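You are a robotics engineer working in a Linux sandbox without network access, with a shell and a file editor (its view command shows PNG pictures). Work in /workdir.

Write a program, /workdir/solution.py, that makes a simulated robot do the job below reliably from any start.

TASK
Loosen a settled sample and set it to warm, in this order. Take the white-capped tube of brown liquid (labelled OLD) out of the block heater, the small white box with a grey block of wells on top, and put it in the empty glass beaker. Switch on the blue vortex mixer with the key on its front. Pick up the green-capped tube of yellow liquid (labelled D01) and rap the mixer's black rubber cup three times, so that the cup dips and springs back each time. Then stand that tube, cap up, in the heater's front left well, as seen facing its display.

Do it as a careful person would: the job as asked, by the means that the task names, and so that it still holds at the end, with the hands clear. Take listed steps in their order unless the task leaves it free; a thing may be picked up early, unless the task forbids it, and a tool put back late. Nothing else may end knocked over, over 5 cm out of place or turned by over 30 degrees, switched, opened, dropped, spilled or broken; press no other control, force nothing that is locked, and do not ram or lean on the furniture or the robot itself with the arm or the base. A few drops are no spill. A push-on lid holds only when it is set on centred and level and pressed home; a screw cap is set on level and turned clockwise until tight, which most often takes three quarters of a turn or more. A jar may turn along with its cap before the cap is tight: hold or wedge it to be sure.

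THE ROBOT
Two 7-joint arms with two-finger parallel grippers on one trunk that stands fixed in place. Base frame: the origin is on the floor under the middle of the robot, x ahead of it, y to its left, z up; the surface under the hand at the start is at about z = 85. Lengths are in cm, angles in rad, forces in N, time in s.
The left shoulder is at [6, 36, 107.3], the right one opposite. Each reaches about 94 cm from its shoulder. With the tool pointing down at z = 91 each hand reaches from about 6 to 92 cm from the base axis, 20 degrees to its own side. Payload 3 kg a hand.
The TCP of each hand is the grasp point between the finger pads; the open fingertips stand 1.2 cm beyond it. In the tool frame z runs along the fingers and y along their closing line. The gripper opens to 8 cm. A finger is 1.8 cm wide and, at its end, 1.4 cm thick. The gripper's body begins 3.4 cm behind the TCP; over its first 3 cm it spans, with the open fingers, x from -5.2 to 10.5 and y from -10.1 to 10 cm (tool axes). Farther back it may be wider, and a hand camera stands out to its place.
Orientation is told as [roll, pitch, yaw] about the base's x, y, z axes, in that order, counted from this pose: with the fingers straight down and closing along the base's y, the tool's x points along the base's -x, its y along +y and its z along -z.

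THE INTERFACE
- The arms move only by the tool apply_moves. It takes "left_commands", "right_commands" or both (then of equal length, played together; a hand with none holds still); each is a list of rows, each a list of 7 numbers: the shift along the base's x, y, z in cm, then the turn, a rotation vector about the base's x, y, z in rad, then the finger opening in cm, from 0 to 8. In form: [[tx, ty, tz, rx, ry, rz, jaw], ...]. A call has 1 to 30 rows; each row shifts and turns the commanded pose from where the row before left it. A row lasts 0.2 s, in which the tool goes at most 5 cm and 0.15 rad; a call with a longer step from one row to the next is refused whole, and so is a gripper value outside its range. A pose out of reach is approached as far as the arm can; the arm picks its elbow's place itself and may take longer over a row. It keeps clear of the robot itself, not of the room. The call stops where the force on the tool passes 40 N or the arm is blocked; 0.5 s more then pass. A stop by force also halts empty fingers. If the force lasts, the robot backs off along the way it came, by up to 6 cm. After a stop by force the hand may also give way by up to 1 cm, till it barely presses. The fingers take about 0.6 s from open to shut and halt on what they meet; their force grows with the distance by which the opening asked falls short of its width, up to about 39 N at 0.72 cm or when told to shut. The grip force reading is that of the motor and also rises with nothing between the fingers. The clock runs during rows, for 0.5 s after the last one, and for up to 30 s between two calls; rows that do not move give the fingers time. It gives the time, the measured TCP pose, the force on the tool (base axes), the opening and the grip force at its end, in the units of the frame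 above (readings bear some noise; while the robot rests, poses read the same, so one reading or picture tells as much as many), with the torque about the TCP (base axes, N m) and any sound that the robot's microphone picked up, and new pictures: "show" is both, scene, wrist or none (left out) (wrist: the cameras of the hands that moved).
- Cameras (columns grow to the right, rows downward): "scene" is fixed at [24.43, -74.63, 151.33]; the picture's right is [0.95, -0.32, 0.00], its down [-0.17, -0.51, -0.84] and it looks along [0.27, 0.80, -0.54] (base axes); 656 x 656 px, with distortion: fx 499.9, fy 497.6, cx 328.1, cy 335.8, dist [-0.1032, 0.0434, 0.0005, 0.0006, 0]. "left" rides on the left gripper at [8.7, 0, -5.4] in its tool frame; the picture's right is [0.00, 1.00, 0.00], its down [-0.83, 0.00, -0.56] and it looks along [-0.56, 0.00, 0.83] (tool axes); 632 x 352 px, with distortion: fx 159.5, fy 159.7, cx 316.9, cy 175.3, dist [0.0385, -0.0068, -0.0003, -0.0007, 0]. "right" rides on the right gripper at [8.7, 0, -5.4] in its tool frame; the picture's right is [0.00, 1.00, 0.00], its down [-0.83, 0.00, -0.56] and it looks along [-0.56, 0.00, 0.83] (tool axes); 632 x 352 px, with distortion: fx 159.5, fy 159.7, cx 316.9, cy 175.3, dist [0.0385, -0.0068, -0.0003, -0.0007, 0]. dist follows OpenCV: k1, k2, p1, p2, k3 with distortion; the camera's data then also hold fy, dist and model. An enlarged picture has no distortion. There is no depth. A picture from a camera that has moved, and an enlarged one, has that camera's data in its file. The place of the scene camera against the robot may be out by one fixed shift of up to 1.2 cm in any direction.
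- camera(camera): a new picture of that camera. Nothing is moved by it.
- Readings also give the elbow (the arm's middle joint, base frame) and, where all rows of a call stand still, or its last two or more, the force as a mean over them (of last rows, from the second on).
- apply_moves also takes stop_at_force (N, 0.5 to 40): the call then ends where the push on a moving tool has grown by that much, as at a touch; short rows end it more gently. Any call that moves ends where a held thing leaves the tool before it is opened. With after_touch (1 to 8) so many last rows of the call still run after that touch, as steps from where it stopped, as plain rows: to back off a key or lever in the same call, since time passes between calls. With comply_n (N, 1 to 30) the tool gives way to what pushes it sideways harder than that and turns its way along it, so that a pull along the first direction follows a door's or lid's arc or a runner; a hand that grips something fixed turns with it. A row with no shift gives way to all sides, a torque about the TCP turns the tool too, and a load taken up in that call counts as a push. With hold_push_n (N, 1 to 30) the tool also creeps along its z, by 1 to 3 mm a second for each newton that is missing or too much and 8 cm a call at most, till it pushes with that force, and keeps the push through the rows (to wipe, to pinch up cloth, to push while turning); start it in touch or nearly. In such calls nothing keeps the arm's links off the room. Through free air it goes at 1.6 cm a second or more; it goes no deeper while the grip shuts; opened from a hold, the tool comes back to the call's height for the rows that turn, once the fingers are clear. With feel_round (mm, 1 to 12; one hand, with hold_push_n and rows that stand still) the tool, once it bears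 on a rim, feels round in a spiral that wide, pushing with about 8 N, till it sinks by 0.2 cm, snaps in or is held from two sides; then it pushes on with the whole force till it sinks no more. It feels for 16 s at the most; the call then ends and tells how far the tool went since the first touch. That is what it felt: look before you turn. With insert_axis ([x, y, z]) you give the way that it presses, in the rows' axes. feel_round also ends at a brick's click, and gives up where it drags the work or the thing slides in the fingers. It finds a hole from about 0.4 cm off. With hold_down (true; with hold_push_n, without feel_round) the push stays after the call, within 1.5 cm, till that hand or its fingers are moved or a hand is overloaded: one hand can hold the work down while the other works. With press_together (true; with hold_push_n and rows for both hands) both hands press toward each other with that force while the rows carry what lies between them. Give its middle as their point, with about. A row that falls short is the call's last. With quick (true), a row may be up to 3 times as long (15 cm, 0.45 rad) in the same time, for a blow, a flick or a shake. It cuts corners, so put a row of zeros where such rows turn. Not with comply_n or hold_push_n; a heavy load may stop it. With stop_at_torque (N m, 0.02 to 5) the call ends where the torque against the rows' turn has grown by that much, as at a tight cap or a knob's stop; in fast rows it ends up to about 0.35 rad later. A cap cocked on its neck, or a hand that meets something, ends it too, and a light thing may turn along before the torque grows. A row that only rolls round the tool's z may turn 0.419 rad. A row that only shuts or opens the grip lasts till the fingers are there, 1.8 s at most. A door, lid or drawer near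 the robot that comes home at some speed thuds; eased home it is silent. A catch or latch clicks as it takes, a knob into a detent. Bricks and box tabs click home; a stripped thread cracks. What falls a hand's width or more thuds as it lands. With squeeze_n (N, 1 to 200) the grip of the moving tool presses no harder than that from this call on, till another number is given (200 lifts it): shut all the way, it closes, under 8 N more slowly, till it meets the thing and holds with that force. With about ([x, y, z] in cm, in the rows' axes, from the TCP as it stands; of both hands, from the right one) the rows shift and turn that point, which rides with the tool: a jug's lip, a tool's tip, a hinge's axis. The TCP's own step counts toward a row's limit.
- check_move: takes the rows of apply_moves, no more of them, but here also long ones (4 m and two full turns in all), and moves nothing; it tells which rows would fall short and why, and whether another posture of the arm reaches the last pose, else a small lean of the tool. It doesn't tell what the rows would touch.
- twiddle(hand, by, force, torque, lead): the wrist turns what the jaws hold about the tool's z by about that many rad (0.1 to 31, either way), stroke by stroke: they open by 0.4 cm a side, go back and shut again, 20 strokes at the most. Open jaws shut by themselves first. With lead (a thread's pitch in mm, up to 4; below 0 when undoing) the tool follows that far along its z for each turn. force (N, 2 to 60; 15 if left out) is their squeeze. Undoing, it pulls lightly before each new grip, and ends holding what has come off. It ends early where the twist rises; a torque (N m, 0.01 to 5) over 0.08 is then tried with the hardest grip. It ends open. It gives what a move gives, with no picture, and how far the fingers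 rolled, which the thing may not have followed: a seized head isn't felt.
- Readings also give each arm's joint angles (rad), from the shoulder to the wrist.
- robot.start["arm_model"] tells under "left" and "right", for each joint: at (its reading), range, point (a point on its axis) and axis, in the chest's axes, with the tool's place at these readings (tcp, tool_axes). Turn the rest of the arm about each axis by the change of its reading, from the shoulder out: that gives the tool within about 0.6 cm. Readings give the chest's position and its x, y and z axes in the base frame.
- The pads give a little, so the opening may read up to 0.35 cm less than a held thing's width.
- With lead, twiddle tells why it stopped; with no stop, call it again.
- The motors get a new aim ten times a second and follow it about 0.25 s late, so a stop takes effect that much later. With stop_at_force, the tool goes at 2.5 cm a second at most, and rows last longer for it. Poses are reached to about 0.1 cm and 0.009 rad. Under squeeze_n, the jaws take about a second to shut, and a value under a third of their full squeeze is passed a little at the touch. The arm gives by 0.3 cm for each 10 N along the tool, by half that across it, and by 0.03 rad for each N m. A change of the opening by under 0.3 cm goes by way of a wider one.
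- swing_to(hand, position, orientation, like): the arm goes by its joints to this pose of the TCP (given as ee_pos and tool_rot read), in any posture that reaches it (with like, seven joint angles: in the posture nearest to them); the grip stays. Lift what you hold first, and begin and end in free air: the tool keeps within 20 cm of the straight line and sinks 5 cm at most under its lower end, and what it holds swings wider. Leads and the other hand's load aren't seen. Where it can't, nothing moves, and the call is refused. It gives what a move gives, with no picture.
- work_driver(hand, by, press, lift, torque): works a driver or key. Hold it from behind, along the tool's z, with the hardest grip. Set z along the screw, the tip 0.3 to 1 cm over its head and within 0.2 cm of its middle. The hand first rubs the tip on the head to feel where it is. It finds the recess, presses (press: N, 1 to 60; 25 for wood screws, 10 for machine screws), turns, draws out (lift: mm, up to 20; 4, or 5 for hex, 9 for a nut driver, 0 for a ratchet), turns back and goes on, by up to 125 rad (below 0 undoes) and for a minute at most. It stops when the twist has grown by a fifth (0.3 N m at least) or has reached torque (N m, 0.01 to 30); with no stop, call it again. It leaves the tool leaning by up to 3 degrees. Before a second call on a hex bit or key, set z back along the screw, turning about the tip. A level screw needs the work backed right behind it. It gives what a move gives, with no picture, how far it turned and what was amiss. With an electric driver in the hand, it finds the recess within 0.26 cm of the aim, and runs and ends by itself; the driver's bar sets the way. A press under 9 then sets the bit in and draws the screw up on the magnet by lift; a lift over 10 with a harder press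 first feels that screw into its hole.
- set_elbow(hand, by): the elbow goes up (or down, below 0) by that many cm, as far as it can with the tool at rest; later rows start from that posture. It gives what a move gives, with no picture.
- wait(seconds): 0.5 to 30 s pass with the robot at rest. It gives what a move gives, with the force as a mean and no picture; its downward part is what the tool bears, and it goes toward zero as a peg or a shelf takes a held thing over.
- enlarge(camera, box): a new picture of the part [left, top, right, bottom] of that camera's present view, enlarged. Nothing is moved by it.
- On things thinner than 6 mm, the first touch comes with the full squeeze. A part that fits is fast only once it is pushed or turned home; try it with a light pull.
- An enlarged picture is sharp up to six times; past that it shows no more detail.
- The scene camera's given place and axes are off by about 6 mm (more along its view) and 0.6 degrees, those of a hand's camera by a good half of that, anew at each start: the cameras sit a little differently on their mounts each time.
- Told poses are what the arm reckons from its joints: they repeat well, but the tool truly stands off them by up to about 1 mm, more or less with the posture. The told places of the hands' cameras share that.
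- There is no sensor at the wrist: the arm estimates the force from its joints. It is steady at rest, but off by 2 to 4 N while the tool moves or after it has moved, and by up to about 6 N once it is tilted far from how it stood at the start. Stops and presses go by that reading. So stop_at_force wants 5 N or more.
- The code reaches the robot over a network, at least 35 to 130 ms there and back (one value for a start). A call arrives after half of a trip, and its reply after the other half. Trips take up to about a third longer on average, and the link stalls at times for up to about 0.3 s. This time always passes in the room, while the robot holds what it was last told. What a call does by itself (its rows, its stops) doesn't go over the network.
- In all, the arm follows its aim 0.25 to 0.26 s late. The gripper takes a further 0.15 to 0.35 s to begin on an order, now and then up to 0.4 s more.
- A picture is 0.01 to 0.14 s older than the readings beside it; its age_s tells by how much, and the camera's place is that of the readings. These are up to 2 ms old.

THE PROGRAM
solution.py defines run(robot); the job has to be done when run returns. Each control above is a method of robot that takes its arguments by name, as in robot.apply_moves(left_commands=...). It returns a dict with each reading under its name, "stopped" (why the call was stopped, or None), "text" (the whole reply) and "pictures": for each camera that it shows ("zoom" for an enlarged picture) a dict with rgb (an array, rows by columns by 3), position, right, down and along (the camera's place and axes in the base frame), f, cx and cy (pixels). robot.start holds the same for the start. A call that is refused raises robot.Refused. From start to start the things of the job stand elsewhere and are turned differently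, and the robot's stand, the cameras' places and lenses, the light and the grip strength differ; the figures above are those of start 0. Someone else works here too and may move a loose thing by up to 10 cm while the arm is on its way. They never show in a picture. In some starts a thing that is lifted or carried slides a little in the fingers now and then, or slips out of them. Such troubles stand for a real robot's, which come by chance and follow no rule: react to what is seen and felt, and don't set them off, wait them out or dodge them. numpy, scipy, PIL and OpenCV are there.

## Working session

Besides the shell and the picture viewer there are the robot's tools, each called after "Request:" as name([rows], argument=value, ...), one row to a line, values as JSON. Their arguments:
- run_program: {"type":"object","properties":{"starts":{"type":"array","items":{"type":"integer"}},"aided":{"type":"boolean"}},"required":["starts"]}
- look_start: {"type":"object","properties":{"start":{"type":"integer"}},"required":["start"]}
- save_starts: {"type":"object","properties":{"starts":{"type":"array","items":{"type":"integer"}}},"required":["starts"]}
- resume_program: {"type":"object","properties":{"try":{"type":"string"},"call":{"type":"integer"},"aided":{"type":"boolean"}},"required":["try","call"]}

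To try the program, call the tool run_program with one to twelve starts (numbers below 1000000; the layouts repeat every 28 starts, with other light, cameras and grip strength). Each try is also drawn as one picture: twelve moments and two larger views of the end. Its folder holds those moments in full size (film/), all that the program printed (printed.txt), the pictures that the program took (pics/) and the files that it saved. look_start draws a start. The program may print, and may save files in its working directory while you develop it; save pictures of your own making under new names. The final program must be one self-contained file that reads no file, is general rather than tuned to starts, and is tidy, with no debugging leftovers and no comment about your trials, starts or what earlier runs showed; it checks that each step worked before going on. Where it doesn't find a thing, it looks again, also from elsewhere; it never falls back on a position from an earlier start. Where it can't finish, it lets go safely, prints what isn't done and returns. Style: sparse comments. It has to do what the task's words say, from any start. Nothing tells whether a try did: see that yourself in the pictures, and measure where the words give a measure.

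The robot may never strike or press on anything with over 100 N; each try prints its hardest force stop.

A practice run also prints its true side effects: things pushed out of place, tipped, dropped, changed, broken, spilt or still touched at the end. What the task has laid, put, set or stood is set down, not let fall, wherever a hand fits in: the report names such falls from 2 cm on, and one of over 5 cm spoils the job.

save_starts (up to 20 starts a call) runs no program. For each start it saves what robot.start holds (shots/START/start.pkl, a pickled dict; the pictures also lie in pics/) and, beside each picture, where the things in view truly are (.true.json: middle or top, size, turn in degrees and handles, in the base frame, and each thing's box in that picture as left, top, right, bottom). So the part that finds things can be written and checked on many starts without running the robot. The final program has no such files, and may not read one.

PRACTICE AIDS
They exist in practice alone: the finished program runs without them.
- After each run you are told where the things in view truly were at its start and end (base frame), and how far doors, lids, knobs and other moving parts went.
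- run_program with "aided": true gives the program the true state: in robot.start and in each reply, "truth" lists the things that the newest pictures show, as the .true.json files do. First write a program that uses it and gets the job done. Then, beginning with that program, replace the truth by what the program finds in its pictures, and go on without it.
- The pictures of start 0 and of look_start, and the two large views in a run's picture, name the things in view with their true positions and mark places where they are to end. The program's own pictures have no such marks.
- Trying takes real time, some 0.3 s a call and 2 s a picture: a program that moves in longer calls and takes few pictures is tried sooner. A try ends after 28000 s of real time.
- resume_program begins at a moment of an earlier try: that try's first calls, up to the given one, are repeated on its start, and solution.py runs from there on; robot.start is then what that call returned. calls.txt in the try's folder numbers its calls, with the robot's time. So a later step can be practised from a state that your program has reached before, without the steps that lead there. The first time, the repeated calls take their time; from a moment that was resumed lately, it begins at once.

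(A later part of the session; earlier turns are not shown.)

Request:
run_program(starts=[2001,2002,2003,2004,2005,2006,2007,2008,2009,2010,2011,2012])

```text
start 2001: the program ran to its end; ended at 116 s after 81 calls; force stops 0; side effects: none; picture: runs/019_start2001/film.png
truly, at the start (base frame, cm): waste tube middle [78.0, -12.5, 98.5], turned -90.0 degrees; lab beaker middle [53.6, -15.5, 89.7], turned -4.0 degrees; vortex mixer key middle [70.9, 1.5, 87.6], slid to -0.0 (shut 0.0, open 0.2); test tube middle [46.1, 15.8, 91.2], turned -90.0 degrees; vortex cup middle [78.0, 1.5, 95.5], slid to -0.0 (shut 0.0, open 0.3); front left heater well top [78.0, -12.5, 92.6], turned -90.0 degrees; cell light button middle [60.9, 39.0, 114.0], slid to -0.0 (shut 0.0, open 0.2); tube cap middle [62.0, 24.1, 96.7], turned -136.0 degrees; tube cap middle [56.0, 26.2, 96.7], turned -140.0 degrees; tube cap middle [56.0, 19.9, 96.7], turned -118.0 degrees; tube cap middle [60.0, 15.8, 96.7], turned -43.0 degrees; bottle cap middle [53.0, -41.0, 97.6], turned -90.0 degrees; tube cap middle [46.1, 15.8, 96.7], turned -90.0 degrees; balance tube middle [62.0, 24.1, 91.2], turned -136.0 degrees; empty tube middle [56.0, 26.2, 91.2], turned -140.0 degrees; empty tube middle [56.0, 19.9, 91.2], turned -118.0 degrees
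truly, at the end (base frame, cm): waste tube middle [53.9, -15.8, 91.3], turned -85.0 degrees; lab beaker middle [53.8, -15.7, 89.7], turned -4.0 degrees; vortex mixer key middle [70.9, 1.5, 87.6], slid to -0.0 (shut 0.0, open 0.2); test tube middle [78.0, -12.5, 98.5], turned -126.0 degrees; vortex cup middle [78.0, 1.5, 95.5], slid to -0.0 (shut 0.0, open 0.3); front left heater well top [78.0, -12.5, 92.6], turned -90.0 degrees; spray bottle trigger middle [48.3, -52.0, 107.5], turned to -0.0 degrees (shut 0.0, open 20.0); cell light button middle [60.9, 39.0, 114.0], slid to -0.0 (shut 0.0, open 0.2); bottle cap middle [53.0, -41.0, 97.6], turned -90.0 degrees; sponge middle [31.5, -39.5, 86.6]; spray bottle middle [52.0, -52.0, 98.5], turned 0.0 degrees; tube cap middle [56.0, 26.2, 96.7], turned -140.0 degrees; waste bottle middle [53.0, -41.0, 91.7], turned -90.0 degrees; tube cap middle [56.0, 19.9, 96.7], turned -118.0 degrees; tube cap middle [53.9, -15.8, 96.8], turned -85.0 degrees; empty tube middle [56.0, 26.2, 91.2], turned -140.0 degrees
truly, parts that move: vortex mixer key slides from 0 (shut) to 2 (open) mm: -0 at the start, -0 to -0 on the way, -0 at the end; vortex cup slides from 0 (shut) to 3 (open) mm: -0 at the start, -0 to -0 on the way, -0 at the end; cell light button slides from 0 (shut) to 2 (open) mm: -0 at the start, -0 to -0 on the way, -0 at the end; heater key slides from 0 (shut) to 2 (open) mm: -0 at the start, -0 to -0 on the way, -0 at the end; spray bottle trigger turns from 0 (shut) to 20 (open) degrees: -0 at the start, -0 to -0 on the way, -0 at the end; centrifuge start key slides from 0 (shut) to 2 (open) mm: -0 at the start, -0 to -0 on the way, -0 at the end; centrifuge lid turns from 0 (shut) to 95 (open) degrees: -0 at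 the start, -0 to -0 on the way, -0 at the end; centrifuge stop key slides from 0 (shut) to 2 (open) mm: -0 at the start, -0 to -0 on the way, -0 at the end
All steps are done.

start 2002: the program ran to its end; ended at 116 s after 81 calls; force stops 0; side effects: none; picture: runs/019_start2002/film.png
truly, at the start (base frame, cm): waste tube middle [78.0, -22.5, 98.5], turned -90.0 degrees; lab beaker middle [47.0, -41.6, 89.7], turned 106.0 degrees; vortex mixer key middle [70.9, -8.5, 87.6], slid to -0.0 (shut 0.0, open 0.2); test tube middle [46.1, 5.8, 91.2], turned -90.0 degrees; vortex cup middle [78.0, -8.5, 95.5], slid to -0.0 (shut 0.0, open 0.3); front left heater well top [78.0, -22.5, 92.6], turned -90.0 degrees; cell light button middle [60.8, 29.0, 114.0], slid to -0.0 (shut 0.0, open 0.2); tube cap middle [62.0, 14.1, 96.7], turned -136.0 degrees; tube cap middle [56.0, 16.2, 96.7], turned -140.0 degrees; tube cap middle [56.0, 10.0, 96.7], turned -118.0 degrees; tube cap middle [60.0, 5.8, 96.7], turned -43.0 degrees; bottle cap middle [53.0, -51.0, 97.6], turned -90.0 degrees; tube cap middle [78.0, -22.5, 104.0], turned -90.0 degrees; tube cap middle [46.1, 5.8, 96.7], turned -90.0 degrees; heater key middle [66.9, -30.7, 88.8], slid to -0.0 (shut 0.0, open 0.2); stem thermometer middle [82.9, -29.5, 101.4], turned -90.0 degrees
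truly, at the end (base frame, cm): waste tube middle [47.2, -41.5, 91.3], turned -109.0 degrees; lab beaker middle [47.1, -41.6, 89.7], turned 106.0 degrees; vortex mixer key middle [70.9, -8.5, 87.6], slid to -0.0 (shut 0.0, open 0.2); test tube middle [78.0, -22.6, 98.5], turned -126.0 degrees; vortex cup middle [78.0, -8.5, 95.5], slid to -0.0 (shut 0.0, open 0.3); front left heater well top [78.0, -22.5, 92.6], turned -90.0 degrees; tube cap middle [47.2, -41.5, 96.8], turned -109.0 degrees; spray bottle trigger middle [48.3, -62.0, 107.5], turned to -0.0 degrees (shut 0.0, open 20.0); cell light button middle [60.8, 29.0, 114.0], slid to -0.0 (shut 0.0, open 0.2); bottle cap middle [53.0, -51.0, 97.6], turned -90.0 degrees; sponge middle [31.5, -49.5, 86.6]; waste bottle middle [53.0, -51.0, 91.7], turned -90.0 degrees; spray bottle middle [52.0, -62.0, 98.5], turned 0.0 degrees; stirring rod middle [30.5, -20.0, 85.3], turned -84.0 degrees; tube cap middle [56.0, 16.2, 96.7], turned -140.0 degrees; centrifuge start key middle [62.8, -54.5, 94.0], slid to -0.0 (shut 0.0, open 0.2)
truly, parts that move: vortex mixer key slides from 0 (shut) to 2 (open) mm: -0 at the start, -0 to -0 on the way, -0 at the end; vortex cup slides from 0 (shut) to 3 (open) mm: -0 at the start, -0 to -0 on the way, -0 at the end; cell light button slides from 0 (shut) to 2 (open) mm: -0 at the start, -0 to -0 on the way, -0 at the end; heater key slides from 0 (shut) to 2 (open) mm: -0 at the start, -0 to -0 on the way, -0 at the end; centrifuge start key slides from 0 (shut) to 2 (open) mm: -0 at the start, -0 to -0 on the way, -0 at the end; centrifuge lid turns from 0 (shut) to 95 (open) degrees: -0 at the start, -0 to -0 on the way, -0 at the end; spray bottle trigger turns from 0 (shut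) to 20 (open) degrees: -0 at the start, -0 to -0 on the way, -0 at the end; dispenser plunger slides from 0 (shut) to 28 (open) mm: -0 at the start, -0 to -0 on the way, -0 at the end
All steps are done.

start 2003: the program ran to its end; ended at 78 s after 62 calls; force stops 0; side effects: beaker was pushed out of place; picture: runs/019_start2003/film.png
truly, at the start (base frame, cm): waste tube middle [78.0, -22.5, 98.5], turned -90.0 degrees; lab beaker middle [39.8, -28.0, 89.7], turned 52.0 degrees; vortex mixer key middle [70.9, -8.5, 87.6], slid to -0.0 (shut 0.0, open 0.2); test tube middle [46.1, 5.8, 91.2], turned -90.0 degrees; vortex cup middle [78.0, -8.5, 95.5], slid to -0.0 (shut 0.0, open 0.3); front left heater well top [78.0, -22.5, 92.6], turned -90.0 degrees; bottle cap middle [53.0, -51.0, 97.6], turned -90.0 degrees; spray bottle trigger middle [48.3, -62.0, 107.5], turned to -0.0 degrees (shut 0.0, open 20.0); cell light button middle [60.8, 29.0, 114.0], slid to -0.0 (shut 0.0, open 0.2); tube cap middle [46.1, 5.8, 96.7], turned -90.0 degrees; tube cap middle [56.0, 10.0, 96.7], turned -118.0 degrees; tube cap middle [56.0, 16.2, 96.7], turned -140.0 degrees; tube cap middle [60.0, 5.8, 96.7], turned -43.0 degrees; waste bottle middle [53.0, -51.0, 91.7], turned -90.0 degrees; centrifuge start key middle [62.8, -54.5, 94.0], slid to -0.0 (shut 0.0, open 0.2); tube cap middle [62.0, 14.1, 96.7], turned -136.0 degrees
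truly, at the end (base frame, cm): waste tube middle [78.1, -22.6, 98.5], turned -91.0 degrees; lab beaker middle [51.9, -26.4, 89.7], turned 59.0 degrees; vortex mixer key middle [70.9, -8.5, 87.6], slid to -0.0 (shut 0.0, open 0.2); test tube middle [46.1, 5.8, 91.2], turned -90.0 degrees; vortex cup middle [78.0, -8.5, 95.5], slid to -0.0 (shut 0.0, open 0.3); front left heater well top [78.0, -22.5, 92.6], turned -90.0 degrees; spray bottle trigger middle [48.3, -62.0, 107.5], turned to -0.0 degrees (shut 0.0, open 20.0); cell light button middle [60.8, 29.0, 114.0], slid to -0.0 (shut 0.0, open 0.2); bottle cap middle [53.0, -51.0, 97.6], turned -90.0 degrees; sponge middle [31.5, -49.5, 86.6]; waste bottle middle [53.0, -51.0, 91.7], turned -90.0 degrees; spray bottle middle [52.0, -62.0, 98.5], turned 0.0 degrees; stirring rod middle [30.5, -20.0, 85.3], turned -84.0 degrees; tube cap middle [56.0, 16.2, 96.7], turned -140.0 degrees; centrifuge start key middle [62.8, -54.5, 94.0], slid to -0.0 (shut 0.0, open 0.2)
truly, parts that move: vortex mixer key slides from 0 (shut) to 2 (open) mm: -0 at the start, -0 to -0 on the way, -0 at the end; vortex cup slides from 0 (shut) to 3 (open) mm: -0 at the start, -0 to -0 on the way, -0 at the end; spray bottle trigger turns from 0 (shut) to 20 (open) degrees: -0 at the start, -0 to -0 on the way, -0 at the end; cell light button slides from 0 (shut) to 2 (open) mm: -0 at the start, -0 to -0 on the way, -0 at the end; centrifuge start key slides from 0 (shut) to 2 (open) mm: -0 at the start, -0 to -0 on the way, -0 at the end; centrifuge lid turns from 0 (shut) to 95 (open) degrees: -0 at the start, -0 to -0 on the way, -0 at the end; heater key slides from 0 (shut) to 2 (open) mm: -0 at the start, -0 to -0 on the way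, -0 at the end; centrifuge stop key slides from 0 (shut) to 2 (open) mm: -0 at the start, -0 to -0 on the way, -0 at the end
Trying again: the right hand did not get where it was sent.
Trying again: the right hand did not get where it was sent.
Trying again: the right hand did not get where it was sent.
Giving up: the right hand did not get where it was sent.
Not done: put the OLD tube in the beaker; switch on the mixer; rap the cup three times with D01; stand D01 in the front left well.

start 2004: the program ran to its end; ended at 126 s after 81 calls; force stops 0; side effects: none; picture: runs/019_start2004/film.png
truly, at the start (base frame, cm): waste tube middle [78.0, -22.5, 98.5], turned -90.0 degrees; lab beaker middle [51.1, -17.0, 89.7], turned -34.0 degrees; vortex mixer key middle [70.9, -8.5, 87.6], slid to -0.0 (shut 0.0, open 0.2); test tube middle [46.1, 5.8, 91.2], turned -90.0 degrees; vortex cup middle [78.0, -8.5, 95.5], slid to -0.0 (shut 0.0, open 0.3); front left heater well top [78.0, -22.5, 92.6], turned -90.0 degrees; cell light button middle [60.8, 29.0, 114.0], slid to -0.0 (shut 0.0, open 0.2); tube cap middle [56.0, 16.2, 96.7], turned -140.0 degrees; tube cap middle [78.0, -22.5, 104.0], turned -90.0 degrees; tube cap middle [56.0, 10.0, 96.7], turned -118.0 degrees; tube cap middle [62.0, 14.1, 96.7], turned -136.0 degrees; tube cap middle [46.1, 5.8, 96.7], turned -90.0 degrees; tube cap middle [60.0, 5.8, 96.7], turned -43.0 degrees; stem thermometer middle [82.9, -29.5, 101.4], turned -90.0 degrees; bottle cap middle [53.0, -51.0, 97.6], turned -90.0 degrees; empty tube middle [56.0, 16.2, 91.2], turned -140.0 degrees
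truly, at the end (base frame, cm): waste tube middle [51.1, -17.1, 91.3], turned -78.0 degrees; lab beaker middle [51.1, -17.0, 89.7], turned -34.0 degrees; vortex mixer key middle [70.9, -8.5, 87.6], slid to -0.0 (shut 0.0, open 0.2); test tube middle [78.0, -22.4, 98.5], turned -126.0 degrees; vortex cup middle [78.0, -8.5, 95.5], slid to -0.0 (shut 0.0, open 0.3); front left heater well top [78.0, -22.5, 92.6], turned -90.0 degrees; spray bottle trigger middle [48.3, -62.0, 107.5], turned to -0.0 degrees (shut 0.0, open 20.0); cell light button middle [60.8, 29.0, 114.0], slid to -0.0 (shut 0.0, open 0.2); bottle cap middle [53.0, -51.0, 97.6], turned -90.0 degrees; sponge middle [31.5, -49.5, 86.6]; tube cap middle [51.1, -17.1, 96.8], turned -78.0 degrees; waste bottle middle [53.0, -51.0, 91.7], turned -90.0 degrees; spray bottle middle [52.0, -62.0, 98.5], turned 0.0 degrees; stirring rod middle [30.5, -20.0, 85.3], turned -84.0 degrees; tube cap middle [56.0, 16.2, 96.7], turned -140.0 degrees; centrifuge start key middle [62.8, -54.5, 94.0], slid to -0.0 (shut 0.0, open 0.2)
truly, parts that move: vortex mixer key slides from 0 (shut) to 2 (open) mm: -0 at the start, -0 to -0 on the way, -0 at the end; vortex cup slides from 0 (shut) to 3 (open) mm: -0 at the start, -0 to -0 on the way, -0 at the end; cell light button slides from 0 (shut) to 2 (open) mm: -0 at the start, -0 to -0 on the way, -0 at the end; heater key slides from 0 (shut) to 2 (open) mm: -0 at the start, -0 to -0 on the way, -0 at the end; spray bottle trigger turns from 0 (shut) to 20 (open) degrees: -0 at the start, -0 to -0 on the way, -0 at the end; centrifuge lid turns from 0 (shut) to 95 (open) degrees: -0 at the start, -0 to -0 on the way, -0 at the end; centrifuge start key slides from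 0 (shut) to 2 (open) mm: -0 at the start, -0 to -0 on the way, -0 at the end; dispenser plunger slides from 0 (shut) to 28 (open) mm: -0 at the start, -0 to -0 on the way, -0 at the end
All steps are done.

start 2005: the program ran to its end; ended at 103 s after 75 calls; force stops 0; side effects: none; picture: runs/019_start2005/film.png
truly, at the start (base frame, cm): waste tube middle [78.0, -22.5, 98.5], turned -90.0 degrees; lab beaker middle [43.7, -36.0, 89.7], turned -96.0 degrees; vortex mixer key middle [70.9, -8.5, 87.6], slid to -0.0 (shut 0.0, open 0.2); test tube middle [46.1, 5.8, 91.2], turned -90.0 degrees; vortex cup middle [78.0, -8.5, 95.5], slid to -0.0 (shut 0.0, open 0.3); front left heater well top [78.0, -22.5, 92.6], turned -90.0 degrees; cell light button middle [60.9, 29.0, 114.0], slid to -0.0 (shut 0.0, open 0.2); tube cap middle [56.0, 16.2, 96.7], turned -140.0 degrees; tube cap middle [62.0, 14.1, 96.7], turned -136.0 degrees; tube cap middle [56.0, 9.9, 96.7], turned -118.0 degrees; tube cap middle [60.0, 5.8, 96.7], turned -43.0 degrees; tube cap middle [46.1, 5.8, 96.7], turned -90.0 degrees; bottle cap middle [53.0, -51.0, 97.6], turned -90.0 degrees; empty tube middle [56.0, 16.2, 91.2], turned -140.0 degrees; balance tube middle [62.0, 14.1, 91.2], turned -136.0 degrees; empty tube middle [56.0, 9.9, 91.2], turned -118.0 degrees
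truly, at the end (base frame, cm): waste tube middle [43.6, -36.3, 91.3], turned -101.0 degrees; lab beaker middle [43.8, -36.1, 89.7], turned -96.0 degrees; vortex mixer key middle [70.9, -8.5, 87.6], slid to -0.0 (shut 0.0, open 0.2); test tube middle [78.0, -22.6, 98.5], turned -126.0 degrees; vortex cup middle [78.0, -8.5, 95.5], slid to -0.0 (shut 0.0, open 0.3); front left heater well top [78.0, -22.5, 92.6], turned -90.0 degrees; tube cap middle [43.6, -36.3, 96.8], turned -101.0 degrees; spray bottle trigger middle [48.3, -62.0, 107.5], turned to -0.0 degrees (shut 0.0, open 20.0); cell light button middle [60.9, 29.0, 114.0], slid to -0.0 (shut 0.0, open 0.2); bottle cap middle [53.0, -51.0, 97.6], turned -90.0 degrees; sponge middle [31.5, -49.5, 86.6]; waste bottle middle [53.0, -51.0, 91.7], turned -90.0 degrees; spray bottle middle [52.0, -62.0, 98.5], turned 0.0 degrees; stirring rod middle [30.5, -20.0, 85.3], turned -84.0 degrees; tube cap middle [56.0, 16.2, 96.7], turned -140.0 degrees; centrifuge start key middle [62.8, -54.5, 94.0], slid to -0.0 (shut 0.0, open 0.2)
truly, parts that move: vortex mixer key slides from 0 (shut) to 2 (open) mm: -0 at the start, -0 to -0 on the way, -0 at the end; vortex cup slides from 0 (shut) to 3 (open) mm: -0 at the start, -0 to -0 on the way, -0 at the end; cell light button slides from 0 (shut) to 2 (open) mm: -0 at the start, -0 to -0 on the way, -0 at the end; spray bottle trigger turns from 0 (shut) to 20 (open) degrees: -0 at the start, -0 to -0 on the way, -0 at the end; centrifuge start key slides from 0 (shut) to 2 (open) mm: -0 at the start, -0 to -0 on the way, -0 at the end; heater key slides from 0 (shut) to 2 (open) mm: -0 at the start, -0 to -0 on the way, -0 at the end; centrifuge lid turns from 0 (shut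) to 95 (open) degrees: -0 at the start, -0 to -0 on the way, -0 at the end; dispenser plunger slides from 0 (shut) to 28 (open) mm: -0 at the start, -0 to -0 on the way, -0 at the end
All steps are done.

start 2006: the program ran to its end; ended at 104 s after 75 calls; force stops 0; side effects: none; picture: runs/019_start2006/film.png
truly, at the start (base frame, cm): waste tube middle [78.0, -27.5, 98.5], turned -90.0 degrees; lab beaker middle [43.4, -12.5, 89.7], turned 120.0 degrees; vortex mixer key middle [70.9, -13.5, 87.6], slid to -0.0 (shut 0.0, open 0.2); test tube middle [46.1, 0.8, 91.2], turned -90.0 degrees; vortex cup middle [78.0, -13.5, 95.5], slid to -0.0 (shut 0.0, open 0.3); front left heater well top [78.0, -27.5, 92.6], turned -90.0 degrees; cell light button middle [60.8, 24.0, 114.0], slid to -0.0 (shut 0.0, open 0.2); tube cap middle [56.0, 11.2, 96.7], turned -140.0 degrees; tube cap middle [62.0, 9.1, 96.7], turned -136.0 degrees; tube cap middle [56.0, 5.0, 96.7], turned -118.0 degrees; tube cap middle [60.0, 0.8, 96.7], turned -43.0 degrees; tube cap middle [78.0, -27.5, 104.0], turned -90.0 degrees; tube cap middle [46.1, 0.8, 96.7], turned -90.0 degrees; empty tube middle [56.0, 11.2, 91.2], turned -140.0 degrees; bottle cap middle [53.0, -56.0, 97.6], turned -90.0 degrees; stem thermometer middle [82.9, -34.5, 101.4], turned -90.0 degrees
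truly, at the end (base frame, cm): waste tube middle [43.5, -12.3, 91.3], turned -65.0 degrees; lab beaker middle [43.4, -12.5, 89.7], turned 120.0 degrees; vortex mixer key middle [70.9, -13.5, 87.6], slid to -0.0 (shut 0.0, open 0.2); test tube middle [78.0, -27.6, 98.5], turned -116.0 degrees; vortex cup middle [78.0, -13.5, 95.5], slid to -0.0 (shut 0.0, open 0.3); front left heater well top [78.0, -27.5, 92.6], turned -90.0 degrees; cell light button middle [60.8, 24.0, 114.0], slid to -0.0 (shut 0.0, open 0.2); spray bottle trigger middle [48.3, -67.0, 107.5], turned to -0.0 degrees (shut 0.0, open 20.0); bottle cap middle [53.0, -56.0, 97.6], turned -90.0 degrees; sponge middle [31.5, -54.5, 86.6]; tube cap middle [43.5, -12.3, 96.8], turned -65.0 degrees; stirring rod middle [30.5, -25.0, 85.3], turned -84.0 degrees; waste bottle middle [53.0, -56.0, 91.7], turned -90.0 degrees; spray bottle middle [52.0, -67.0, 98.5], turned 0.0 degrees
truly, parts that move: vortex mixer key slides from 0 (shut) to 2 (open) mm: -0 at the start, -0 to -0 on the way, -0 at the end; vortex cup slides from 0 (shut) to 3 (open) mm: -0 at the start, -0 to -0 on the way, -0 at the end; cell light button slides from 0 (shut) to 2 (open) mm: -0 at the start, -0 to -0 on the way, -0 at the end; heater key slides from 0 (shut) to 2 (open) mm: -0 at the start, -0 to -0 on the way, -0 at the end; centrifuge lid turns from 0 (shut) to 95 (open) degrees: -0 at the start, -0 to -0 on the way, -0 at the end; centrifuge start key slides from 0 (shut) to 2 (open) mm: -0 at the start, -0 to -0 on the way, -0 at the end; spray bottle trigger turns from 0 (shut) to 20 (open) degrees: -0 at the start, -0 to -0 on the way, -0 at the end; dispenser plunger slides from 0 (shut) to 28 (open) mm: -0 at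 the start, -0 to -0 on the way, -0 at the end
All steps are done.

start 2007: the program ran to its end; ended at 123 s after 82 calls; force stops 0; side effects: none; picture: runs/019_start2007/film.png
truly, at the start (base frame, cm): waste tube middle [83.0, -22.5, 98.5], turned -90.0 degrees; lab beaker middle [52.3, -14.3, 89.7], turned -154.0 degrees; vortex mixer key middle [75.9, -8.5, 87.6], slid to -0.0 (shut 0.0, open 0.2); test tube middle [51.1, 5.8, 91.2], turned -90.0 degrees; vortex cup middle [83.0, -8.5, 95.5], slid to -0.0 (shut 0.0, open 0.3); front left heater well top [83.0, -22.5, 92.6], turned -90.0 degrees; cell light button middle [65.9, 29.0, 114.0], slid to -0.0 (shut 0.0, open 0.2); tube cap middle [61.0, 16.2, 96.7], turned -140.0 degrees; tube cap middle [61.0, 9.9, 96.7], turned -118.0 degrees; tube cap middle [67.0, 14.1, 96.7], turned -136.0 degrees; tube cap middle [51.1, 5.8, 96.7], turned -90.0 degrees; tube cap middle [65.0, 5.8, 96.7], turned -43.0 degrees; bottle cap middle [58.0, -51.0, 97.6], turned -90.0 degrees; empty tube middle [61.0, 16.2, 91.2], turned -140.0 degrees; stirring rod middle [35.5, -20.0, 85.3], turned -84.0 degrees; empty tube middle [61.0, 9.9, 91.2], turned -118.0 degrees
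truly, at the end (base frame, cm): waste tube middle [52.2, -14.5, 91.3], turned -76.0 degrees; lab beaker middle [52.3, -14.3, 89.7], turned -154.0 degrees; vortex mixer key middle [75.9, -8.5, 87.6], slid to -0.0 (shut 0.0, open 0.2); test tube middle [83.0, -22.6, 98.5], turned -123.0 degrees; vortex cup middle [83.0, -8.5, 95.5], slid to -0.0 (shut 0.0, open 0.3); front left heater well top [83.0, -22.5, 92.6], turned -90.0 degrees; spray bottle trigger middle [53.3, -62.0, 107.5], turned to -0.0 degrees (shut 0.0, open 20.0); cell light button middle [65.9, 29.0, 114.0], slid to -0.0 (shut 0.0, open 0.2); bottle cap middle [58.0, -51.0, 97.6], turned -90.0 degrees; sponge middle [36.5, -49.5, 86.6]; tube cap middle [52.2, -14.5, 96.8], turned -76.0 degrees; stirring rod middle [35.5, -20.0, 85.3], turned -84.0 degrees; waste bottle middle [58.0, -51.0, 91.7], turned -90.0 degrees; spray bottle middle [57.0, -62.0, 98.5], turned 0.0 degrees
truly, parts that move: vortex mixer key slides from 0 (shut) to 2 (open) mm: -0 at the start, -0 to -0 on the way, -0 at the end; vortex cup slides from 0 (shut) to 3 (open) mm: -0 at the start, -0 to -0 on the way, -0 at the end; cell light button slides from 0 (shut) to 2 (open) mm: -0 at the start, -0 to -0 on the way, -0 at the end; spray bottle trigger turns from 0 (shut) to 20 (open) degrees: -0 at the start, -0 to -0 on the way, -0 at the end; heater key slides from 0 (shut) to 2 (open) mm: -0 at the start, -0 to -0 on the way, -0 at the end; centrifuge start key slides from 0 (shut) to 2 (open) mm: -0 at the start, -0 to -0 on the way, -0 at the end; centrifuge lid turns from 0 (shut) to 95 (open) degrees: -0 at the start, -0 to -0 on the way, -0 at the end; top drawer slides from 0 (shut) to 475 (open) mm: 0 at the start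, 0 to 0 on the way, 0 at the end
All steps are done.

start 2008: the program ran to its end; ended at 145 s after 104 calls; force stops 0; side effects: none; picture: runs/019_start2008/film.png
truly, at the start (base frame, cm): waste tube middle [78.0, -2.5, 98.5], turned -90.0 degrees; lab beaker middle [56.9, -19.6, 89.7], turned 67.0 degrees; vortex mixer key middle [70.9, 11.5, 87.6], slid to -0.0 (shut 0.0, open 0.2); test tube middle [46.1, 25.8, 91.2], turned -90.0 degrees; vortex cup middle [78.0, 11.5, 95.5], slid to -0.0 (shut 0.0, open 0.3); front left heater well top [78.0, -2.5, 92.6], turned -90.0 degrees; cell light button middle [60.9, 49.0, 114.0], slid to -0.0 (shut 0.0, open 0.2); tube cap middle [62.0, 34.1, 96.7], turned -136.0 degrees; tube cap middle [56.0, 29.9, 96.7], turned -118.0 degrees; tube cap middle [60.0, 25.8, 96.7], turned -43.0 degrees; tube cap middle [56.0, 36.2, 96.7], turned -140.0 degrees; tube cap middle [46.1, 25.8, 96.7], turned -90.0 degrees; balance tube middle [62.0, 34.1, 91.2], turned -136.0 degrees; bottle cap middle [53.0, -31.0, 97.6], turned -90.0 degrees; empty tube middle [56.0, 29.9, 91.2], turned -118.0 degrees; empty tube middle [60.0, 25.8, 91.2], turned -43.0 degrees
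truly, at the end (base frame, cm): waste tube middle [57.0, -19.4, 91.3], turned -119.0 degrees; lab beaker middle [57.0, -19.5, 89.7], turned 67.0 degrees; vortex mixer key middle [70.9, 11.5, 87.6], slid to -0.0 (shut 0.0, open 0.2); test tube middle [77.9, -2.5, 98.5], turned -105.0 degrees; vortex cup middle [78.0, 11.5, 95.5], slid to -0.0 (shut 0.0, open 0.3); front left heater well top [78.0, -2.5, 92.6], turned -90.0 degrees; spray bottle trigger middle [48.3, -42.0, 107.5], turned to -0.0 degrees (shut 0.0, open 20.0); cell light button middle [60.9, 49.0, 114.0], slid to -0.0 (shut 0.0, open 0.2); bottle cap middle [53.0, -31.0, 97.6], turned -90.0 degrees; spray bottle middle [52.0, -42.0, 98.5], turned 0.0 degrees; tube cap middle [56.0, 36.2, 96.7], turned -140.0 degrees; tube cap middle [56.0, 29.9, 96.7], turned -118.0 degrees; sponge middle [31.5, -29.5, 86.6]; waste bottle middle [53.0, -31.0, 91.7], turned -90.0 degrees; empty tube middle [56.0, 36.2, 91.2], turned -140.0 degrees; tube cap middle [62.0, 34.1, 96.7], turned -136.0 degrees
truly, parts that move: vortex mixer key slides from 0 (shut) to 2 (open) mm: -0 at the start, -0 to -0 on the way, -0 at the end; vortex cup slides from 0 (shut) to 3 (open) mm: -0 at the start, -0 to -0 on the way, -0 at the end; cell light button slides from 0 (shut) to 2 (open) mm: -0 at the start, -0 to -0 on the way, -0 at the end; spray bottle trigger turns from 0 (shut) to 20 (open) degrees: -0 at the start, -0 to -0 on the way, -0 at the end; centrifuge lid turns from 0 (shut) to 95 (open) degrees: -0 at the start, -0 to -0 on the way, -0 at the end; centrifuge start key slides from 0 (shut) to 2 (open) mm: -0 at the start, -0 to -0 on the way, -0 at the end; centrifuge stop key slides from 0 (shut) to 2 (open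) mm: -0 at the start, -0 to -0 on the way, -0 at the end; heater key slides from 0 (shut) to 2 (open) mm: -0 at the start, -0 to -0 on the way, -0 at the end
Trying again: the fingers did not get hold of the tube.
All steps are done.

start 2009: the program ran to its end; ended at 94 s after 67 calls; force stops 0; side effects: none; picture: runs/019_start2009/film.png
truly, at the start (base frame, cm): waste tube middle [83.0, -17.5, 98.5], turned -90.0 degrees; lab beaker middle [50.8, -1.6, 89.7], turned -83.0 degrees; vortex mixer key middle [75.9, -3.5, 87.6], slid to -0.0 (shut 0.0, open 0.2); test tube middle [51.1, 10.8, 91.2], turned -90.0 degrees; vortex cup middle [83.0, -3.5, 95.5], slid to -0.0 (shut 0.0, open 0.3); front left heater well top [83.0, -17.5, 92.6], turned -90.0 degrees; cell light button middle [65.8, 34.0, 114.0], slid to -0.0 (shut 0.0, open 0.2); tube cap middle [61.0, 21.2, 96.7], turned -140.0 degrees; tube cap middle [67.0, 19.1, 96.7], turned -136.0 degrees; tube cap middle [61.0, 15.0, 96.7], turned -118.0 degrees; bottle cap middle [58.0, -46.0, 97.6], turned -90.0 degrees; empty tube middle [61.0, 21.2, 91.2], turned -140.0 degrees; tube cap middle [65.0, 10.8, 96.7], turned -43.0 degrees; tube cap middle [51.1, 10.8, 96.7], turned -90.0 degrees; balance tube middle [67.0, 19.1, 91.2], turned -136.0 degrees; spray bottle trigger middle [53.3, -57.0, 107.5], turned to -0.0 degrees (shut 0.0, open 20.0)
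truly, at the end (base frame, cm): waste tube middle [50.1, -2.0, 91.3], turned -66.0 degrees; lab beaker middle [50.7, -1.6, 89.7], turned -83.0 degrees; vortex mixer key middle [75.9, -3.5, 87.6], slid to -0.0 (shut 0.0, open 0.2); test tube middle [51.1, 10.8, 91.2], turned -90.0 degrees; vortex cup middle [83.0, -3.5, 95.5], slid to -0.0 (shut 0.0, open 0.3); front left heater well top [83.0, -17.5, 92.6], turned -90.0 degrees; spray bottle trigger middle [53.3, -57.0, 107.5], turned to -0.0 degrees (shut 0.0, open 20.0); cell light button middle [65.8, 34.0, 114.0], slid to -0.0 (shut 0.0, open 0.2); bottle cap middle [58.0, -46.0, 97.6], turned -90.0 degrees; sponge middle [36.5, -44.5, 86.6]; spray bottle middle [57.0, -57.0, 98.5], turned 0.0 degrees; waste bottle middle [58.0, -46.0, 91.7], turned -90.0 degrees; tube cap middle [61.0, 21.2, 96.7], turned -140.0 degrees; tube cap middle [51.1, 10.8, 96.7], turned -90.0 degrees
truly, parts that move: vortex mixer key slides from 0 (shut) to 2 (open) mm: -0 at the start, -0 to -0 on the way, -0 at the end; vortex cup slides from 0 (shut) to 3 (open) mm: -0 at the start, -0 to -0 on the way, -0 at the end; cell light button slides from 0 (shut) to 2 (open) mm: -0 at the start, -0 to -0 on the way, -0 at the end; spray bottle trigger turns from 0 (shut) to 20 (open) degrees: -0 at the start, -0 to -0 on the way, -0 at the end; centrifuge start key slides from 0 (shut) to 2 (open) mm: -0 at the start, -0 to -0 on the way, -0 at the end; heater key slides from 0 (shut) to 2 (open) mm: -0 at the start, -0 to -0 on the way, -0 at the end; centrifuge lid turns from 0 (shut) to 95 (open) degrees: -0 at the start, -0 to -0 on the way, -0 at the end; centrifuge stop key slides from 0 (shut) to 2 (open) mm: -0 at the start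, -0 to -0 on the way, -0 at the end
Trying again: the left hand did not get where it was sent.
Trying again: the left hand did not get where it was sent.
Trying again: the left hand did not get where it was sent.
Giving up: the left hand did not get where it was sent.
Not done: switch on the mixer; rap the cup three times with D01; stand D01 in the front left well.

start 2010: the program ran to its end; ended at 110 s after 81 calls; force stops 0; side effects: none; picture: runs/019_start2010/film.png
truly, at the start (base frame, cm): waste tube middle [78.0, -22.5, 98.5], turned -90.0 degrees; lab beaker middle [53.3, -27.3, 89.7], turned -103.0 degrees; vortex mixer key middle [70.9, -8.5, 87.6], slid to -0.0 (shut 0.0, open 0.2); test tube middle [46.1, 5.8, 91.2], turned -90.0 degrees; vortex cup middle [78.0, -8.5, 95.5], slid to -0.0 (shut 0.0, open 0.3); front left heater well top [78.0, -22.5, 92.6], turned -90.0 degrees; bottle cap middle [53.0, -51.0, 97.6], turned -90.0 degrees; cell light button middle [60.8, 29.0, 114.0], slid to -0.0 (shut 0.0, open 0.2); tube cap middle [78.0, -22.5, 104.0], turned -90.0 degrees; tube cap middle [46.1, 5.8, 96.7], turned -90.0 degrees; heater key middle [66.9, -30.7, 88.8], slid to -0.0 (shut 0.0, open 0.2); stem thermometer middle [82.9, -29.5, 101.4], turned -90.0 degrees; tube cap middle [56.0, 10.0, 96.7], turned -118.0 degrees; tube cap middle [56.0, 16.2, 96.7], turned -140.0 degrees; spray bottle trigger middle [48.3, -62.0, 107.5], turned to -0.0 degrees (shut 0.0, open 20.0); tube cap middle [60.0, 5.8, 96.7], turned -43.0 degrees
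truly, at the end (base frame, cm): waste tube middle [53.4, -27.4, 91.3], turned -90.0 degrees; lab beaker middle [53.3, -27.3, 89.7], turned -103.0 degrees; vortex mixer key middle [70.9, -8.5, 87.6], slid to -0.0 (shut 0.0, open 0.2); test tube middle [78.0, -22.5, 98.5], turned -126.0 degrees; vortex cup middle [78.0, -8.5, 95.5], slid to -0.0 (shut 0.0, open 0.3); front left heater well top [78.0, -22.5, 92.6], turned -90.0 degrees; spray bottle trigger middle [48.3, -62.0, 107.5], turned to -0.0 degrees (shut 0.0, open 20.0); cell light button middle [60.8, 29.0, 114.0], slid to -0.0 (shut 0.0, open 0.2); bottle cap middle [53.0, -51.0, 97.6], turned -90.0 degrees; tube cap middle [53.4, -27.4, 96.8], turned -90.0 degrees; sponge middle [31.5, -49.5, 86.6]; waste bottle middle [53.0, -51.0, 91.7], turned -90.0 degrees; spray bottle middle [52.0, -62.0, 98.5], turned 0.0 degrees; tube cap middle [56.0, 16.2, 96.7], turned -140.0 degrees; stirring rod middle [30.5, -20.0, 85.3], turned -84.0 degrees; centrifuge start key middle [62.8, -54.5, 94.0], slid to -0.0 (shut 0.0, open 0.2)
truly, parts that move: vortex mixer key slides from 0 (shut) to 2 (open) mm: -0 at the start, -0 to -0 on the way, -0 at the end; vortex cup slides from 0 (shut) to 3 (open) mm: -0 at the start, -0 to -0 on the way, -0 at the end; cell light button slides from 0 (shut) to 2 (open) mm: -0 at the start, -0 to -0 on the way, -0 at the end; heater key slides from 0 (shut) to 2 (open) mm: -0 at the start, -0 to -0 on the way, -0 at the end; spray bottle trigger turns from 0 (shut) to 20 (open) degrees: -0 at the start, -0 to -0 on the way, -0 at the end; centrifuge start key slides from 0 (shut) to 2 (open) mm: -0 at the start, -0 to -0 on the way, -0 at the end; centrifuge lid turns from 0 (shut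) to 95 (open) degrees: -0 at the start, -0 to -0 on the way, -0 at the end; dispenser plunger slides from 0 (shut) to 28 (open) mm: -0 at the start, -0 to -0 on the way, -0 at the end
All steps are done.

start 2011: the program ran to its end; ended at 113 s after 81 calls; force stops 0; side effects: none; picture: runs/019_start2011/film.png
truly, at the start (base frame, cm): waste tube middle [78.0, -27.5, 98.5], turned -90.0 degrees; lab beaker middle [50.6, -27.8, 89.7], turned 4.0 degrees; vortex mixer key middle [70.9, -13.5, 87.6], slid to -0.0 (shut 0.0, open 0.2); test tube middle [46.1, 0.8, 91.2], turned -90.0 degrees; vortex cup middle [78.0, -13.5, 95.5], slid to -0.0 (shut 0.0, open 0.3); front left heater well top [78.0, -27.5, 92.6], turned -90.0 degrees; cell light button middle [60.8, 24.0, 114.0], slid to -0.0 (shut 0.0, open 0.2); tube cap middle [56.0, 11.2, 96.7], turned -140.0 degrees; tube cap middle [56.0, 5.0, 96.7], turned -118.0 degrees; tube cap middle [46.1, 0.8, 96.7], turned -90.0 degrees; tube cap middle [62.0, 9.1, 96.7], turned -136.0 degrees; tube cap middle [60.0, 0.8, 96.7], turned -43.0 degrees; empty tube middle [56.0, 11.2, 91.2], turned -140.0 degrees; empty tube middle [56.0, 5.0, 91.2], turned -118.0 degrees; balance tube middle [62.0, 9.1, 91.2], turned -136.0 degrees; empty tube middle [60.0, 0.8, 91.2], turned -43.0 degrees
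truly, at the end (base frame, cm): waste tube middle [50.8, -27.7, 91.3], turned -86.0 degrees; lab beaker middle [50.7, -27.7, 89.7], turned 4.0 degrees; vortex mixer key middle [70.9, -13.5, 87.6], slid to -0.0 (shut 0.0, open 0.2); test tube middle [77.9, -27.4, 98.5], turned -127.0 degrees; vortex cup middle [78.0, -13.5, 95.5], slid to -0.0 (shut 0.0, open 0.3); front left heater well top [78.0, -27.5, 92.6], turned -90.0 degrees; cell light button middle [60.8, 24.0, 114.0], slid to -0.0 (shut 0.0, open 0.2); tube cap middle [50.8, -27.7, 96.8], turned -86.0 degrees; spray bottle trigger middle [48.3, -67.0, 107.5], turned to -0.0 degrees (shut 0.0, open 20.0); bottle cap middle [53.0, -56.0, 97.6], turned -90.0 degrees; sponge middle [31.5, -54.5, 86.6]; stirring rod middle [30.5, -25.0, 85.3], turned -84.0 degrees; waste bottle middle [53.0, -56.0, 91.7], turned -90.0 degrees; spray bottle middle [52.0, -67.0, 98.5], turned 0.0 degrees
truly, parts that move: vortex mixer key slides from 0 (shut) to 2 (open) mm: -0 at the start, -0 to -0 on the way, -0 at the end; vortex cup slides from 0 (shut) to 3 (open) mm: -0 at the start, -0 to -0 on the way, -0 at the end; cell light button slides from 0 (shut) to 2 (open) mm: -0 at the start, -0 to -0 on the way, -0 at the end; heater key slides from 0 (shut) to 2 (open) mm: -0 at the start, -0 to -0 on the way, -0 at the end; spray bottle trigger turns from 0 (shut) to 20 (open) degrees: -0 at the start, -0 to -0 on the way, -0 at the end; centrifuge lid turns from 0 (shut) to 95 (open) degrees: -0 at the start, -0 to -0 on the way, -0 at the end; centrifuge start key slides from 0 (shut) to 2 (open) mm: -0 at the start, -0 to -0 on the way, -0 at the end; dispenser plunger slides from 0 (shut) to 28 (open) mm: -0 at the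 start, -0 to -0 on the way, -0 at the end
All steps are done.

start 2012: the program ran to its end; ended at 127 s after 81 calls; force stops 0; side effects: none; picture: runs/019_start2012/film.png
truly, at the start (base frame, cm): waste tube middle [93.0, -7.5, 98.5], turned -90.0 degrees; lab beaker middle [63.2, -18.8, 89.7], turned -135.0 degrees; vortex mixer key middle [85.9, 6.5, 87.6], slid to -0.0 (shut 0.0, open 0.2); test tube middle [61.1, 20.8, 91.2], turned -90.0 degrees; vortex cup middle [93.0, 6.5, 95.5], slid to -0.0 (shut 0.0, open 0.3); front left heater well top [93.0, -7.5, 92.6], turned -90.0 degrees; cell light button middle [75.9, 44.0, 114.0], slid to -0.0 (shut 0.0, open 0.2); tube cap middle [61.1, 20.8, 96.7], turned -90.0 degrees; tube cap middle [71.0, 24.9, 96.7], turned -118.0 degrees; tube cap middle [71.0, 31.2, 96.7], turned -140.0 degrees; tube cap middle [75.0, 20.8, 96.7], turned -43.0 degrees; tube cap middle [77.0, 29.1, 96.7], turned -136.0 degrees; empty tube middle [71.0, 24.9, 91.2], turned -118.0 degrees; empty tube middle [71.0, 31.2, 91.2], turned -140.0 degrees; empty tube middle [75.0, 20.8, 91.2], turned -43.0 degrees; balance tube middle [77.0, 29.1, 91.2], turned -136.0 degrees
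truly, at the end (base frame, cm): waste tube middle [63.7, -18.8, 91.3], turned -91.0 degrees; lab beaker middle [63.3, -18.8, 89.7], turned -135.0 degrees; vortex mixer key middle [85.9, 6.5, 87.6], slid to -0.0 (shut 0.0, open 0.2); test tube middle [92.9, -7.6, 98.5], turned -118.0 degrees; vortex cup middle [93.0, 6.5, 95.5], slid to -0.0 (shut 0.0, open 0.3); front left heater well top [93.0, -7.5, 92.6], turned -90.0 degrees; spray bottle trigger middle [63.3, -47.0, 107.5], turned to -0.0 degrees (shut 0.0, open 20.0); sponge middle [46.5, -34.5, 86.6]; bottle cap middle [68.0, -36.0, 97.6], turned -90.0 degrees; cell light button middle [75.9, 44.0, 114.0], slid to -0.0 (shut 0.0, open 0.2)
truly, parts that move: vortex mixer key slides from 0 (shut) to 2 (open) mm: -0 at the start, -0 to -0 on the way, -0 at the end; vortex cup slides from 0 (shut) to 3 (open) mm: -0 at the start, -0 to -0 on the way, -0 at the end; cell light button slides from 0 (shut) to 2 (open) mm: -0 at the start, -0 to -0 on the way, -0 at the end; spray bottle trigger turns from 0 (shut) to 20 (open) degrees: -0 at the start, -0 to -0 on the way, -0 at the end; centrifuge start key slides from 0 (shut) to 2 (open) mm: -0 at the start, -0 to -0 on the way, -0 at the end; centrifuge stop key slides from 0 (shut) to 2 (open) mm: -0 at the start, -0 to -0 on the way, -0 at the end; centrifuge lid turns from 0 (shut) to 95 (open) degrees: -0 at the start, -0 to -0 on the way, -0 at the end; heater key slides from 0 (shut) to 2 (open) mm: -0 at the start, -0 to -0 on the way, -0 at the end
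All steps are done.
```

```bash
cd /workdir/runs; sed -n '/capped_well/,$p' 019_start2003/log.txt | grep -v fit_outl | cut -c1-260 | tr -d "'" | head -42; echo; sed -n "/mixer's key/,\$p" 019_start2009/log.txt | grep -v fit_outl | cut -c1-330 | tr -d "'" | head -24; echo; grep -B8 -A3 "release', 'grasp" 019_start2008/log.txt | cut -c1-260 | tr -d "'"
```

```text
    capped_well -> 0
    plan carry OLD 0.01 right [-0.5, 0.0, -0.87]
25 30.3 r [go, travel] 14 [74.53, -23.29, 110.14] F [1.9, 1.4, -1.4] o 3.98 0.1   []
26 enlarge [zoom, see_wells, take_old]
    fit_wells -> [76.99, -26.27, 0.45]
27 31.6 r [go, grasp] 2 [75.8, -23.13, 105.97] F [0.5, 0.8, -1.2] o 3.98 0.1   []
28 33.9 r [ease, grasp] 9 [77.94, -22.72, 102.13] F [-0.1, -1.5, -0.6] o 3.98 0.0   []
29 35.9 r [grip, grasp, take_old] 1 [77.94, -22.7, 102.12] F [-1.0, 2.1, -0.4] o 1.57 25.4   []
30 37.5 r [go, grasp] 5 [77.95, -22.78, 109.5] F [0.7, -0.7, -1.8] o 1.57 25.6   []
    plan reach into the beaker 0.01 12.96
31 41.4 r [go, travel] 13 [39.53, -28.23, 105.86] F [0.6, 0.4, -1.6] o 1.57 25.3   []
32 enlarge [zoom, see_beaker, discard_old]
    fit_beaker -> [39.72, -28.13, 0.0]
33 42.3 r [go, discard_old] 1 [39.82, -28.04, 105.72] F [1.0, 0.5, -1.6] o 1.57 24.7   []
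34 43.6 r [go, discard_old] 6 [39.82, -28.06, 100.51] F [0.9, 1.1, -1.4] o 1.57 25.4   []
35 44.5 r [go, discard_old] 3 [39.81, -28.04, 100.54] F [0.2, 0.6, -0.2] o 1.57 25.0   []
36 45.3 r [go, discard_old] 3 [39.81, -28.04, 100.54] F [0.2, 0.2, -0.1] o 1.57 25.1   []
    plan reach into the beaker 0.01 13.12
37 47.1 r [go, travel] 2 [39.76, -28.17, 105.86] F [0.5, -0.3, -1.0] o 1.57 25.2   []
38 enlarge [zoom, see_beaker, discard_old]
    fit_beaker -> [39.73, -28.12, 0.0]
39 48.0 r [go, discard_old] 1 [39.83, -28.02, 105.69] F [0.4, -0.1, -0.7] o 1.57 24.8   []
40 49.3 r [go, discard_old] 6 [39.73, -28.04, 100.59] F [0.7, 0.3, -1.4] o 1.57 24.8   []
41 50.1 r [go, discard_old] 3 [39.73, -28.06, 100.61] F [0.3, -0.4, -1.1] o 1.57 24.8   []
42 50.9 r [go, discard_old] 3 [39.73, -28.06, 100.61] F [0.5, -0.2, -1.2] o 1.57 25.4   []
    plan reach into the beaker 0.01 13.13
43 51.9 r [go, travel] 2 [39.68, -28.09, 105.91] F [0.9, 0.9, -0.9] o 1.57 25.5   []
44 enlarge [zoom, see_beaker, discard_old]
    fit_beaker -> [39.74, -28.11, 0.0]
45 52.8 r [go, discard_old] 1 [39.82, -28.04, 105.78] F [0.3, 0.7, -2.1] o 1.57 25.3   []
46 54.1 r [go, discard_old] 6 [39.77, -28.16, 100.55] F [0.0, 0.1, -0.9] o 1.57 25.4   []
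47 54.9 r [go, discard_old] 3 [39.79, -28.09, 100.54] F [0.1, 0.8, -1.0] o 1.57 25.2   []
48 55.7 r [go, discard_old] 3 [39.79, -28.09, 100.54] F [0.3, 0.9, -0.7] o 1.57 25.3   []
    plan reach into the beaker 0.01 13.15
49 56.7 r [go, travel] 2 [39.72, -28.1, 105.96] F [0.5, -0.3, -1.1] o 1.57 25.4   []
50 enlarge [zoom, see_beaker, discard_old]
    fit_beaker -> [39.75, -28.1, 0.0]
51 57.6 r [go, discard_old] 1 [39.85, -28.06, 105.71] F [1.0, -0.4, -0.9] o 1.57 25.7   []
52 59.0 r [go, discard_old] 6 [39.8, -28.06, 100.58] F [0.9, 0.5, -0.9] o 1.57 24.7   []
53 59.7 r [go, discard_old] 3 [39.79, -28.06, 100.56] F [0.5, 0.8, -1.6] o 1.57 25.1   []
54 60.5 r [go, discard_old] 3 [39.79, -28.06, 100.57] F [0.1, 0.7, -1.6] o 1.57 25.2   []
55 64.0 r [go, travel] 14 [78.05, -22.71, 109.58] F [0.8, 0.3, -1.1] o 1.57 24.9   []

    plan reach the mixers key 3.76 left
41 51.8 r [rise, park] 1 [50.66, -1.88, 107.87] F [-0.8, -1.2, 0.3] o 3.97 0.1   []
42 53.0 r [go, travel] 3 [50.64, -1.88, 115.02] F [0.2, -0.5, 0.8] o 3.97 0.1   []
43 58.5 r [go, park] 21 [32.12, -39.95, 123.02] F [-1.4, -0.9, -0.7] o 3.97 0.0   []
44 63.2 l [go, travel] 21 [70.81, -3.06, 101.78] F [0.2, -0.8, 0.3] o 0.0 14.8   []
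45 enlarge [zoom, see_mixer, switch_on]
    fit_mixer -> [83.04, -3.44, -0.46]
    lamp_lit -> False
    plan reach the mixers key 3.8 [73.92, -3.97, 88.01, 14.0, -24.0, -30.46]
46 65.5 l [go, travel] 5 [72.87, -3.82, 88.67] F [-0.8, -0.4, -0.6] o 0.0 14.7  stopped in row 5 (left hand): the arm was blocked (forearm on something outside); the commanded pose is now the measured one 
47 66.2 l [go, travel] 1 [72.89, -4.12, 88.78] F [0.3, -0.9, -1.2] o 0.0 15.0   [hardest press of base, trunk or arm so far: 31 N, stops so far: 1]
48 67.1 l [go, travel] 1 [73.02, -4.17, 88.9] F [-0.4, -2.3, -0.6] o 0.0 14.8  stopped in row 1 (left hand): the arm was blocked (forearm on something outside); the commanded pose is now the measured one 
    plan reach the mixers key 3.8 left
49 69.6 l [go, travel] 5 [70.35, -3.21, 101.55] F [0.3, -2.1, -1.0] o 0.0 15.1   [hardest press of base, trunk or arm so far: 44 N, stops so far: 2]
50 enlarge [zoom, see_mixer, switch_on]
    fit_mixer -> [83.03, -3.39, -0.35]
    lamp_lit -> False
    plan reach the mixers key 3.78 [73.92, -3.94, 88.01, 14.0, -24.0, -30.35]
51 71.5 l [go, travel] 5 [72.98, -4.17, 88.87] F [0.4, -0.4, -1.0] o 0.0 15.2   [hardest press of base, trunk or arm so far: 44 N, stops so far: 2]
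52 72.4 l [go, travel] 1 [73.01, -4.16, 88.99] F [1.0, -0.8, -0.2] o 0.0 15.5  stopped in row 1 (left hand): the arm was blocked (forearm on something outside); the commanded pose is now the measured one 
53 73.2 l [go, travel] 1 [72.91, -4.1, 88.83] F [1.6, -1.3, 0.4] o 0.0 15.5   [hardest press of base, trunk or arm so far: 51 N, stops so far: 3]
    plan reach the mixers key 3.78 left
54 75.4 l [go, travel] 5 [70.27, -3.09, 100.75] F [1.3, -1.2, -0.1] o 0.0 14.8   [hardest press of base, trunk or arm so far: 51 N, stops so far: 3]
55 76.2 l [go, travel] 1 [70.39, -3.4, 101.9] F [-0.1, -0.7, -1.0] o 0.0 14.8   [hardest press of base, trunk or arm so far: 51 N, stops so far: 3]

    fit_outlines -> [76.58, -6.16, -0.37, 0.08] [0.42, 0.98, 0.85, 0.85, 0.92, 0.33, 0.42, 0.65, 0.88]
31 41.6 r [go, travel] 14 [79.33, -2.81, 110.02] F [-4.3, 0.5, 1.0] o 3.96 0.1   []
32 enlarge [zoom, see_wells, take_old]
    fit_outlines -> [76.77, -6.06, -0.38] [0.17, 1.0, 0.62, 0.4, 1.0, 0.27, 0.5]
    fit_wells -> [76.77, -6.06, -0.38]
33 42.8 r [go, grasp] 2 [80.24, -2.81, 106.07] F [-4.6, -0.1, 0.3] o 3.96 0.0   []
34 45.4 r [ease, grasp] 10 [82.42, -2.6, 102.32] F [-3.3, -0.8, 6.0] o 3.96 0.1   []
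35 46.6 r [grip, grasp, take_old] 1 [82.43, -2.62, 102.31] F [-2.9, -0.8, 6.1] o 0.0 18.9   []
36 48.2 r [grip, release, grasp] 1 [82.42, -2.65, 102.33] F [-2.7, -0.7, 1.2] o 4.0 0.0   []
37 49.6 r [go, release] 4 [79.99, -2.77, 106.2] F [-2.3, -2.5, -0.4] o 4.0 0.0   []
38 50.4 r [go, release] 1 [79.97, -2.92, 106.81] F [-1.9, -2.1, -0.2] o 4.0 0.0   []
39 51.2 r [rise, look_round] 1 [79.99, -2.97, 108.8] F [-3.9, -1.0, -0.9] o 4.0 0.1   []
```

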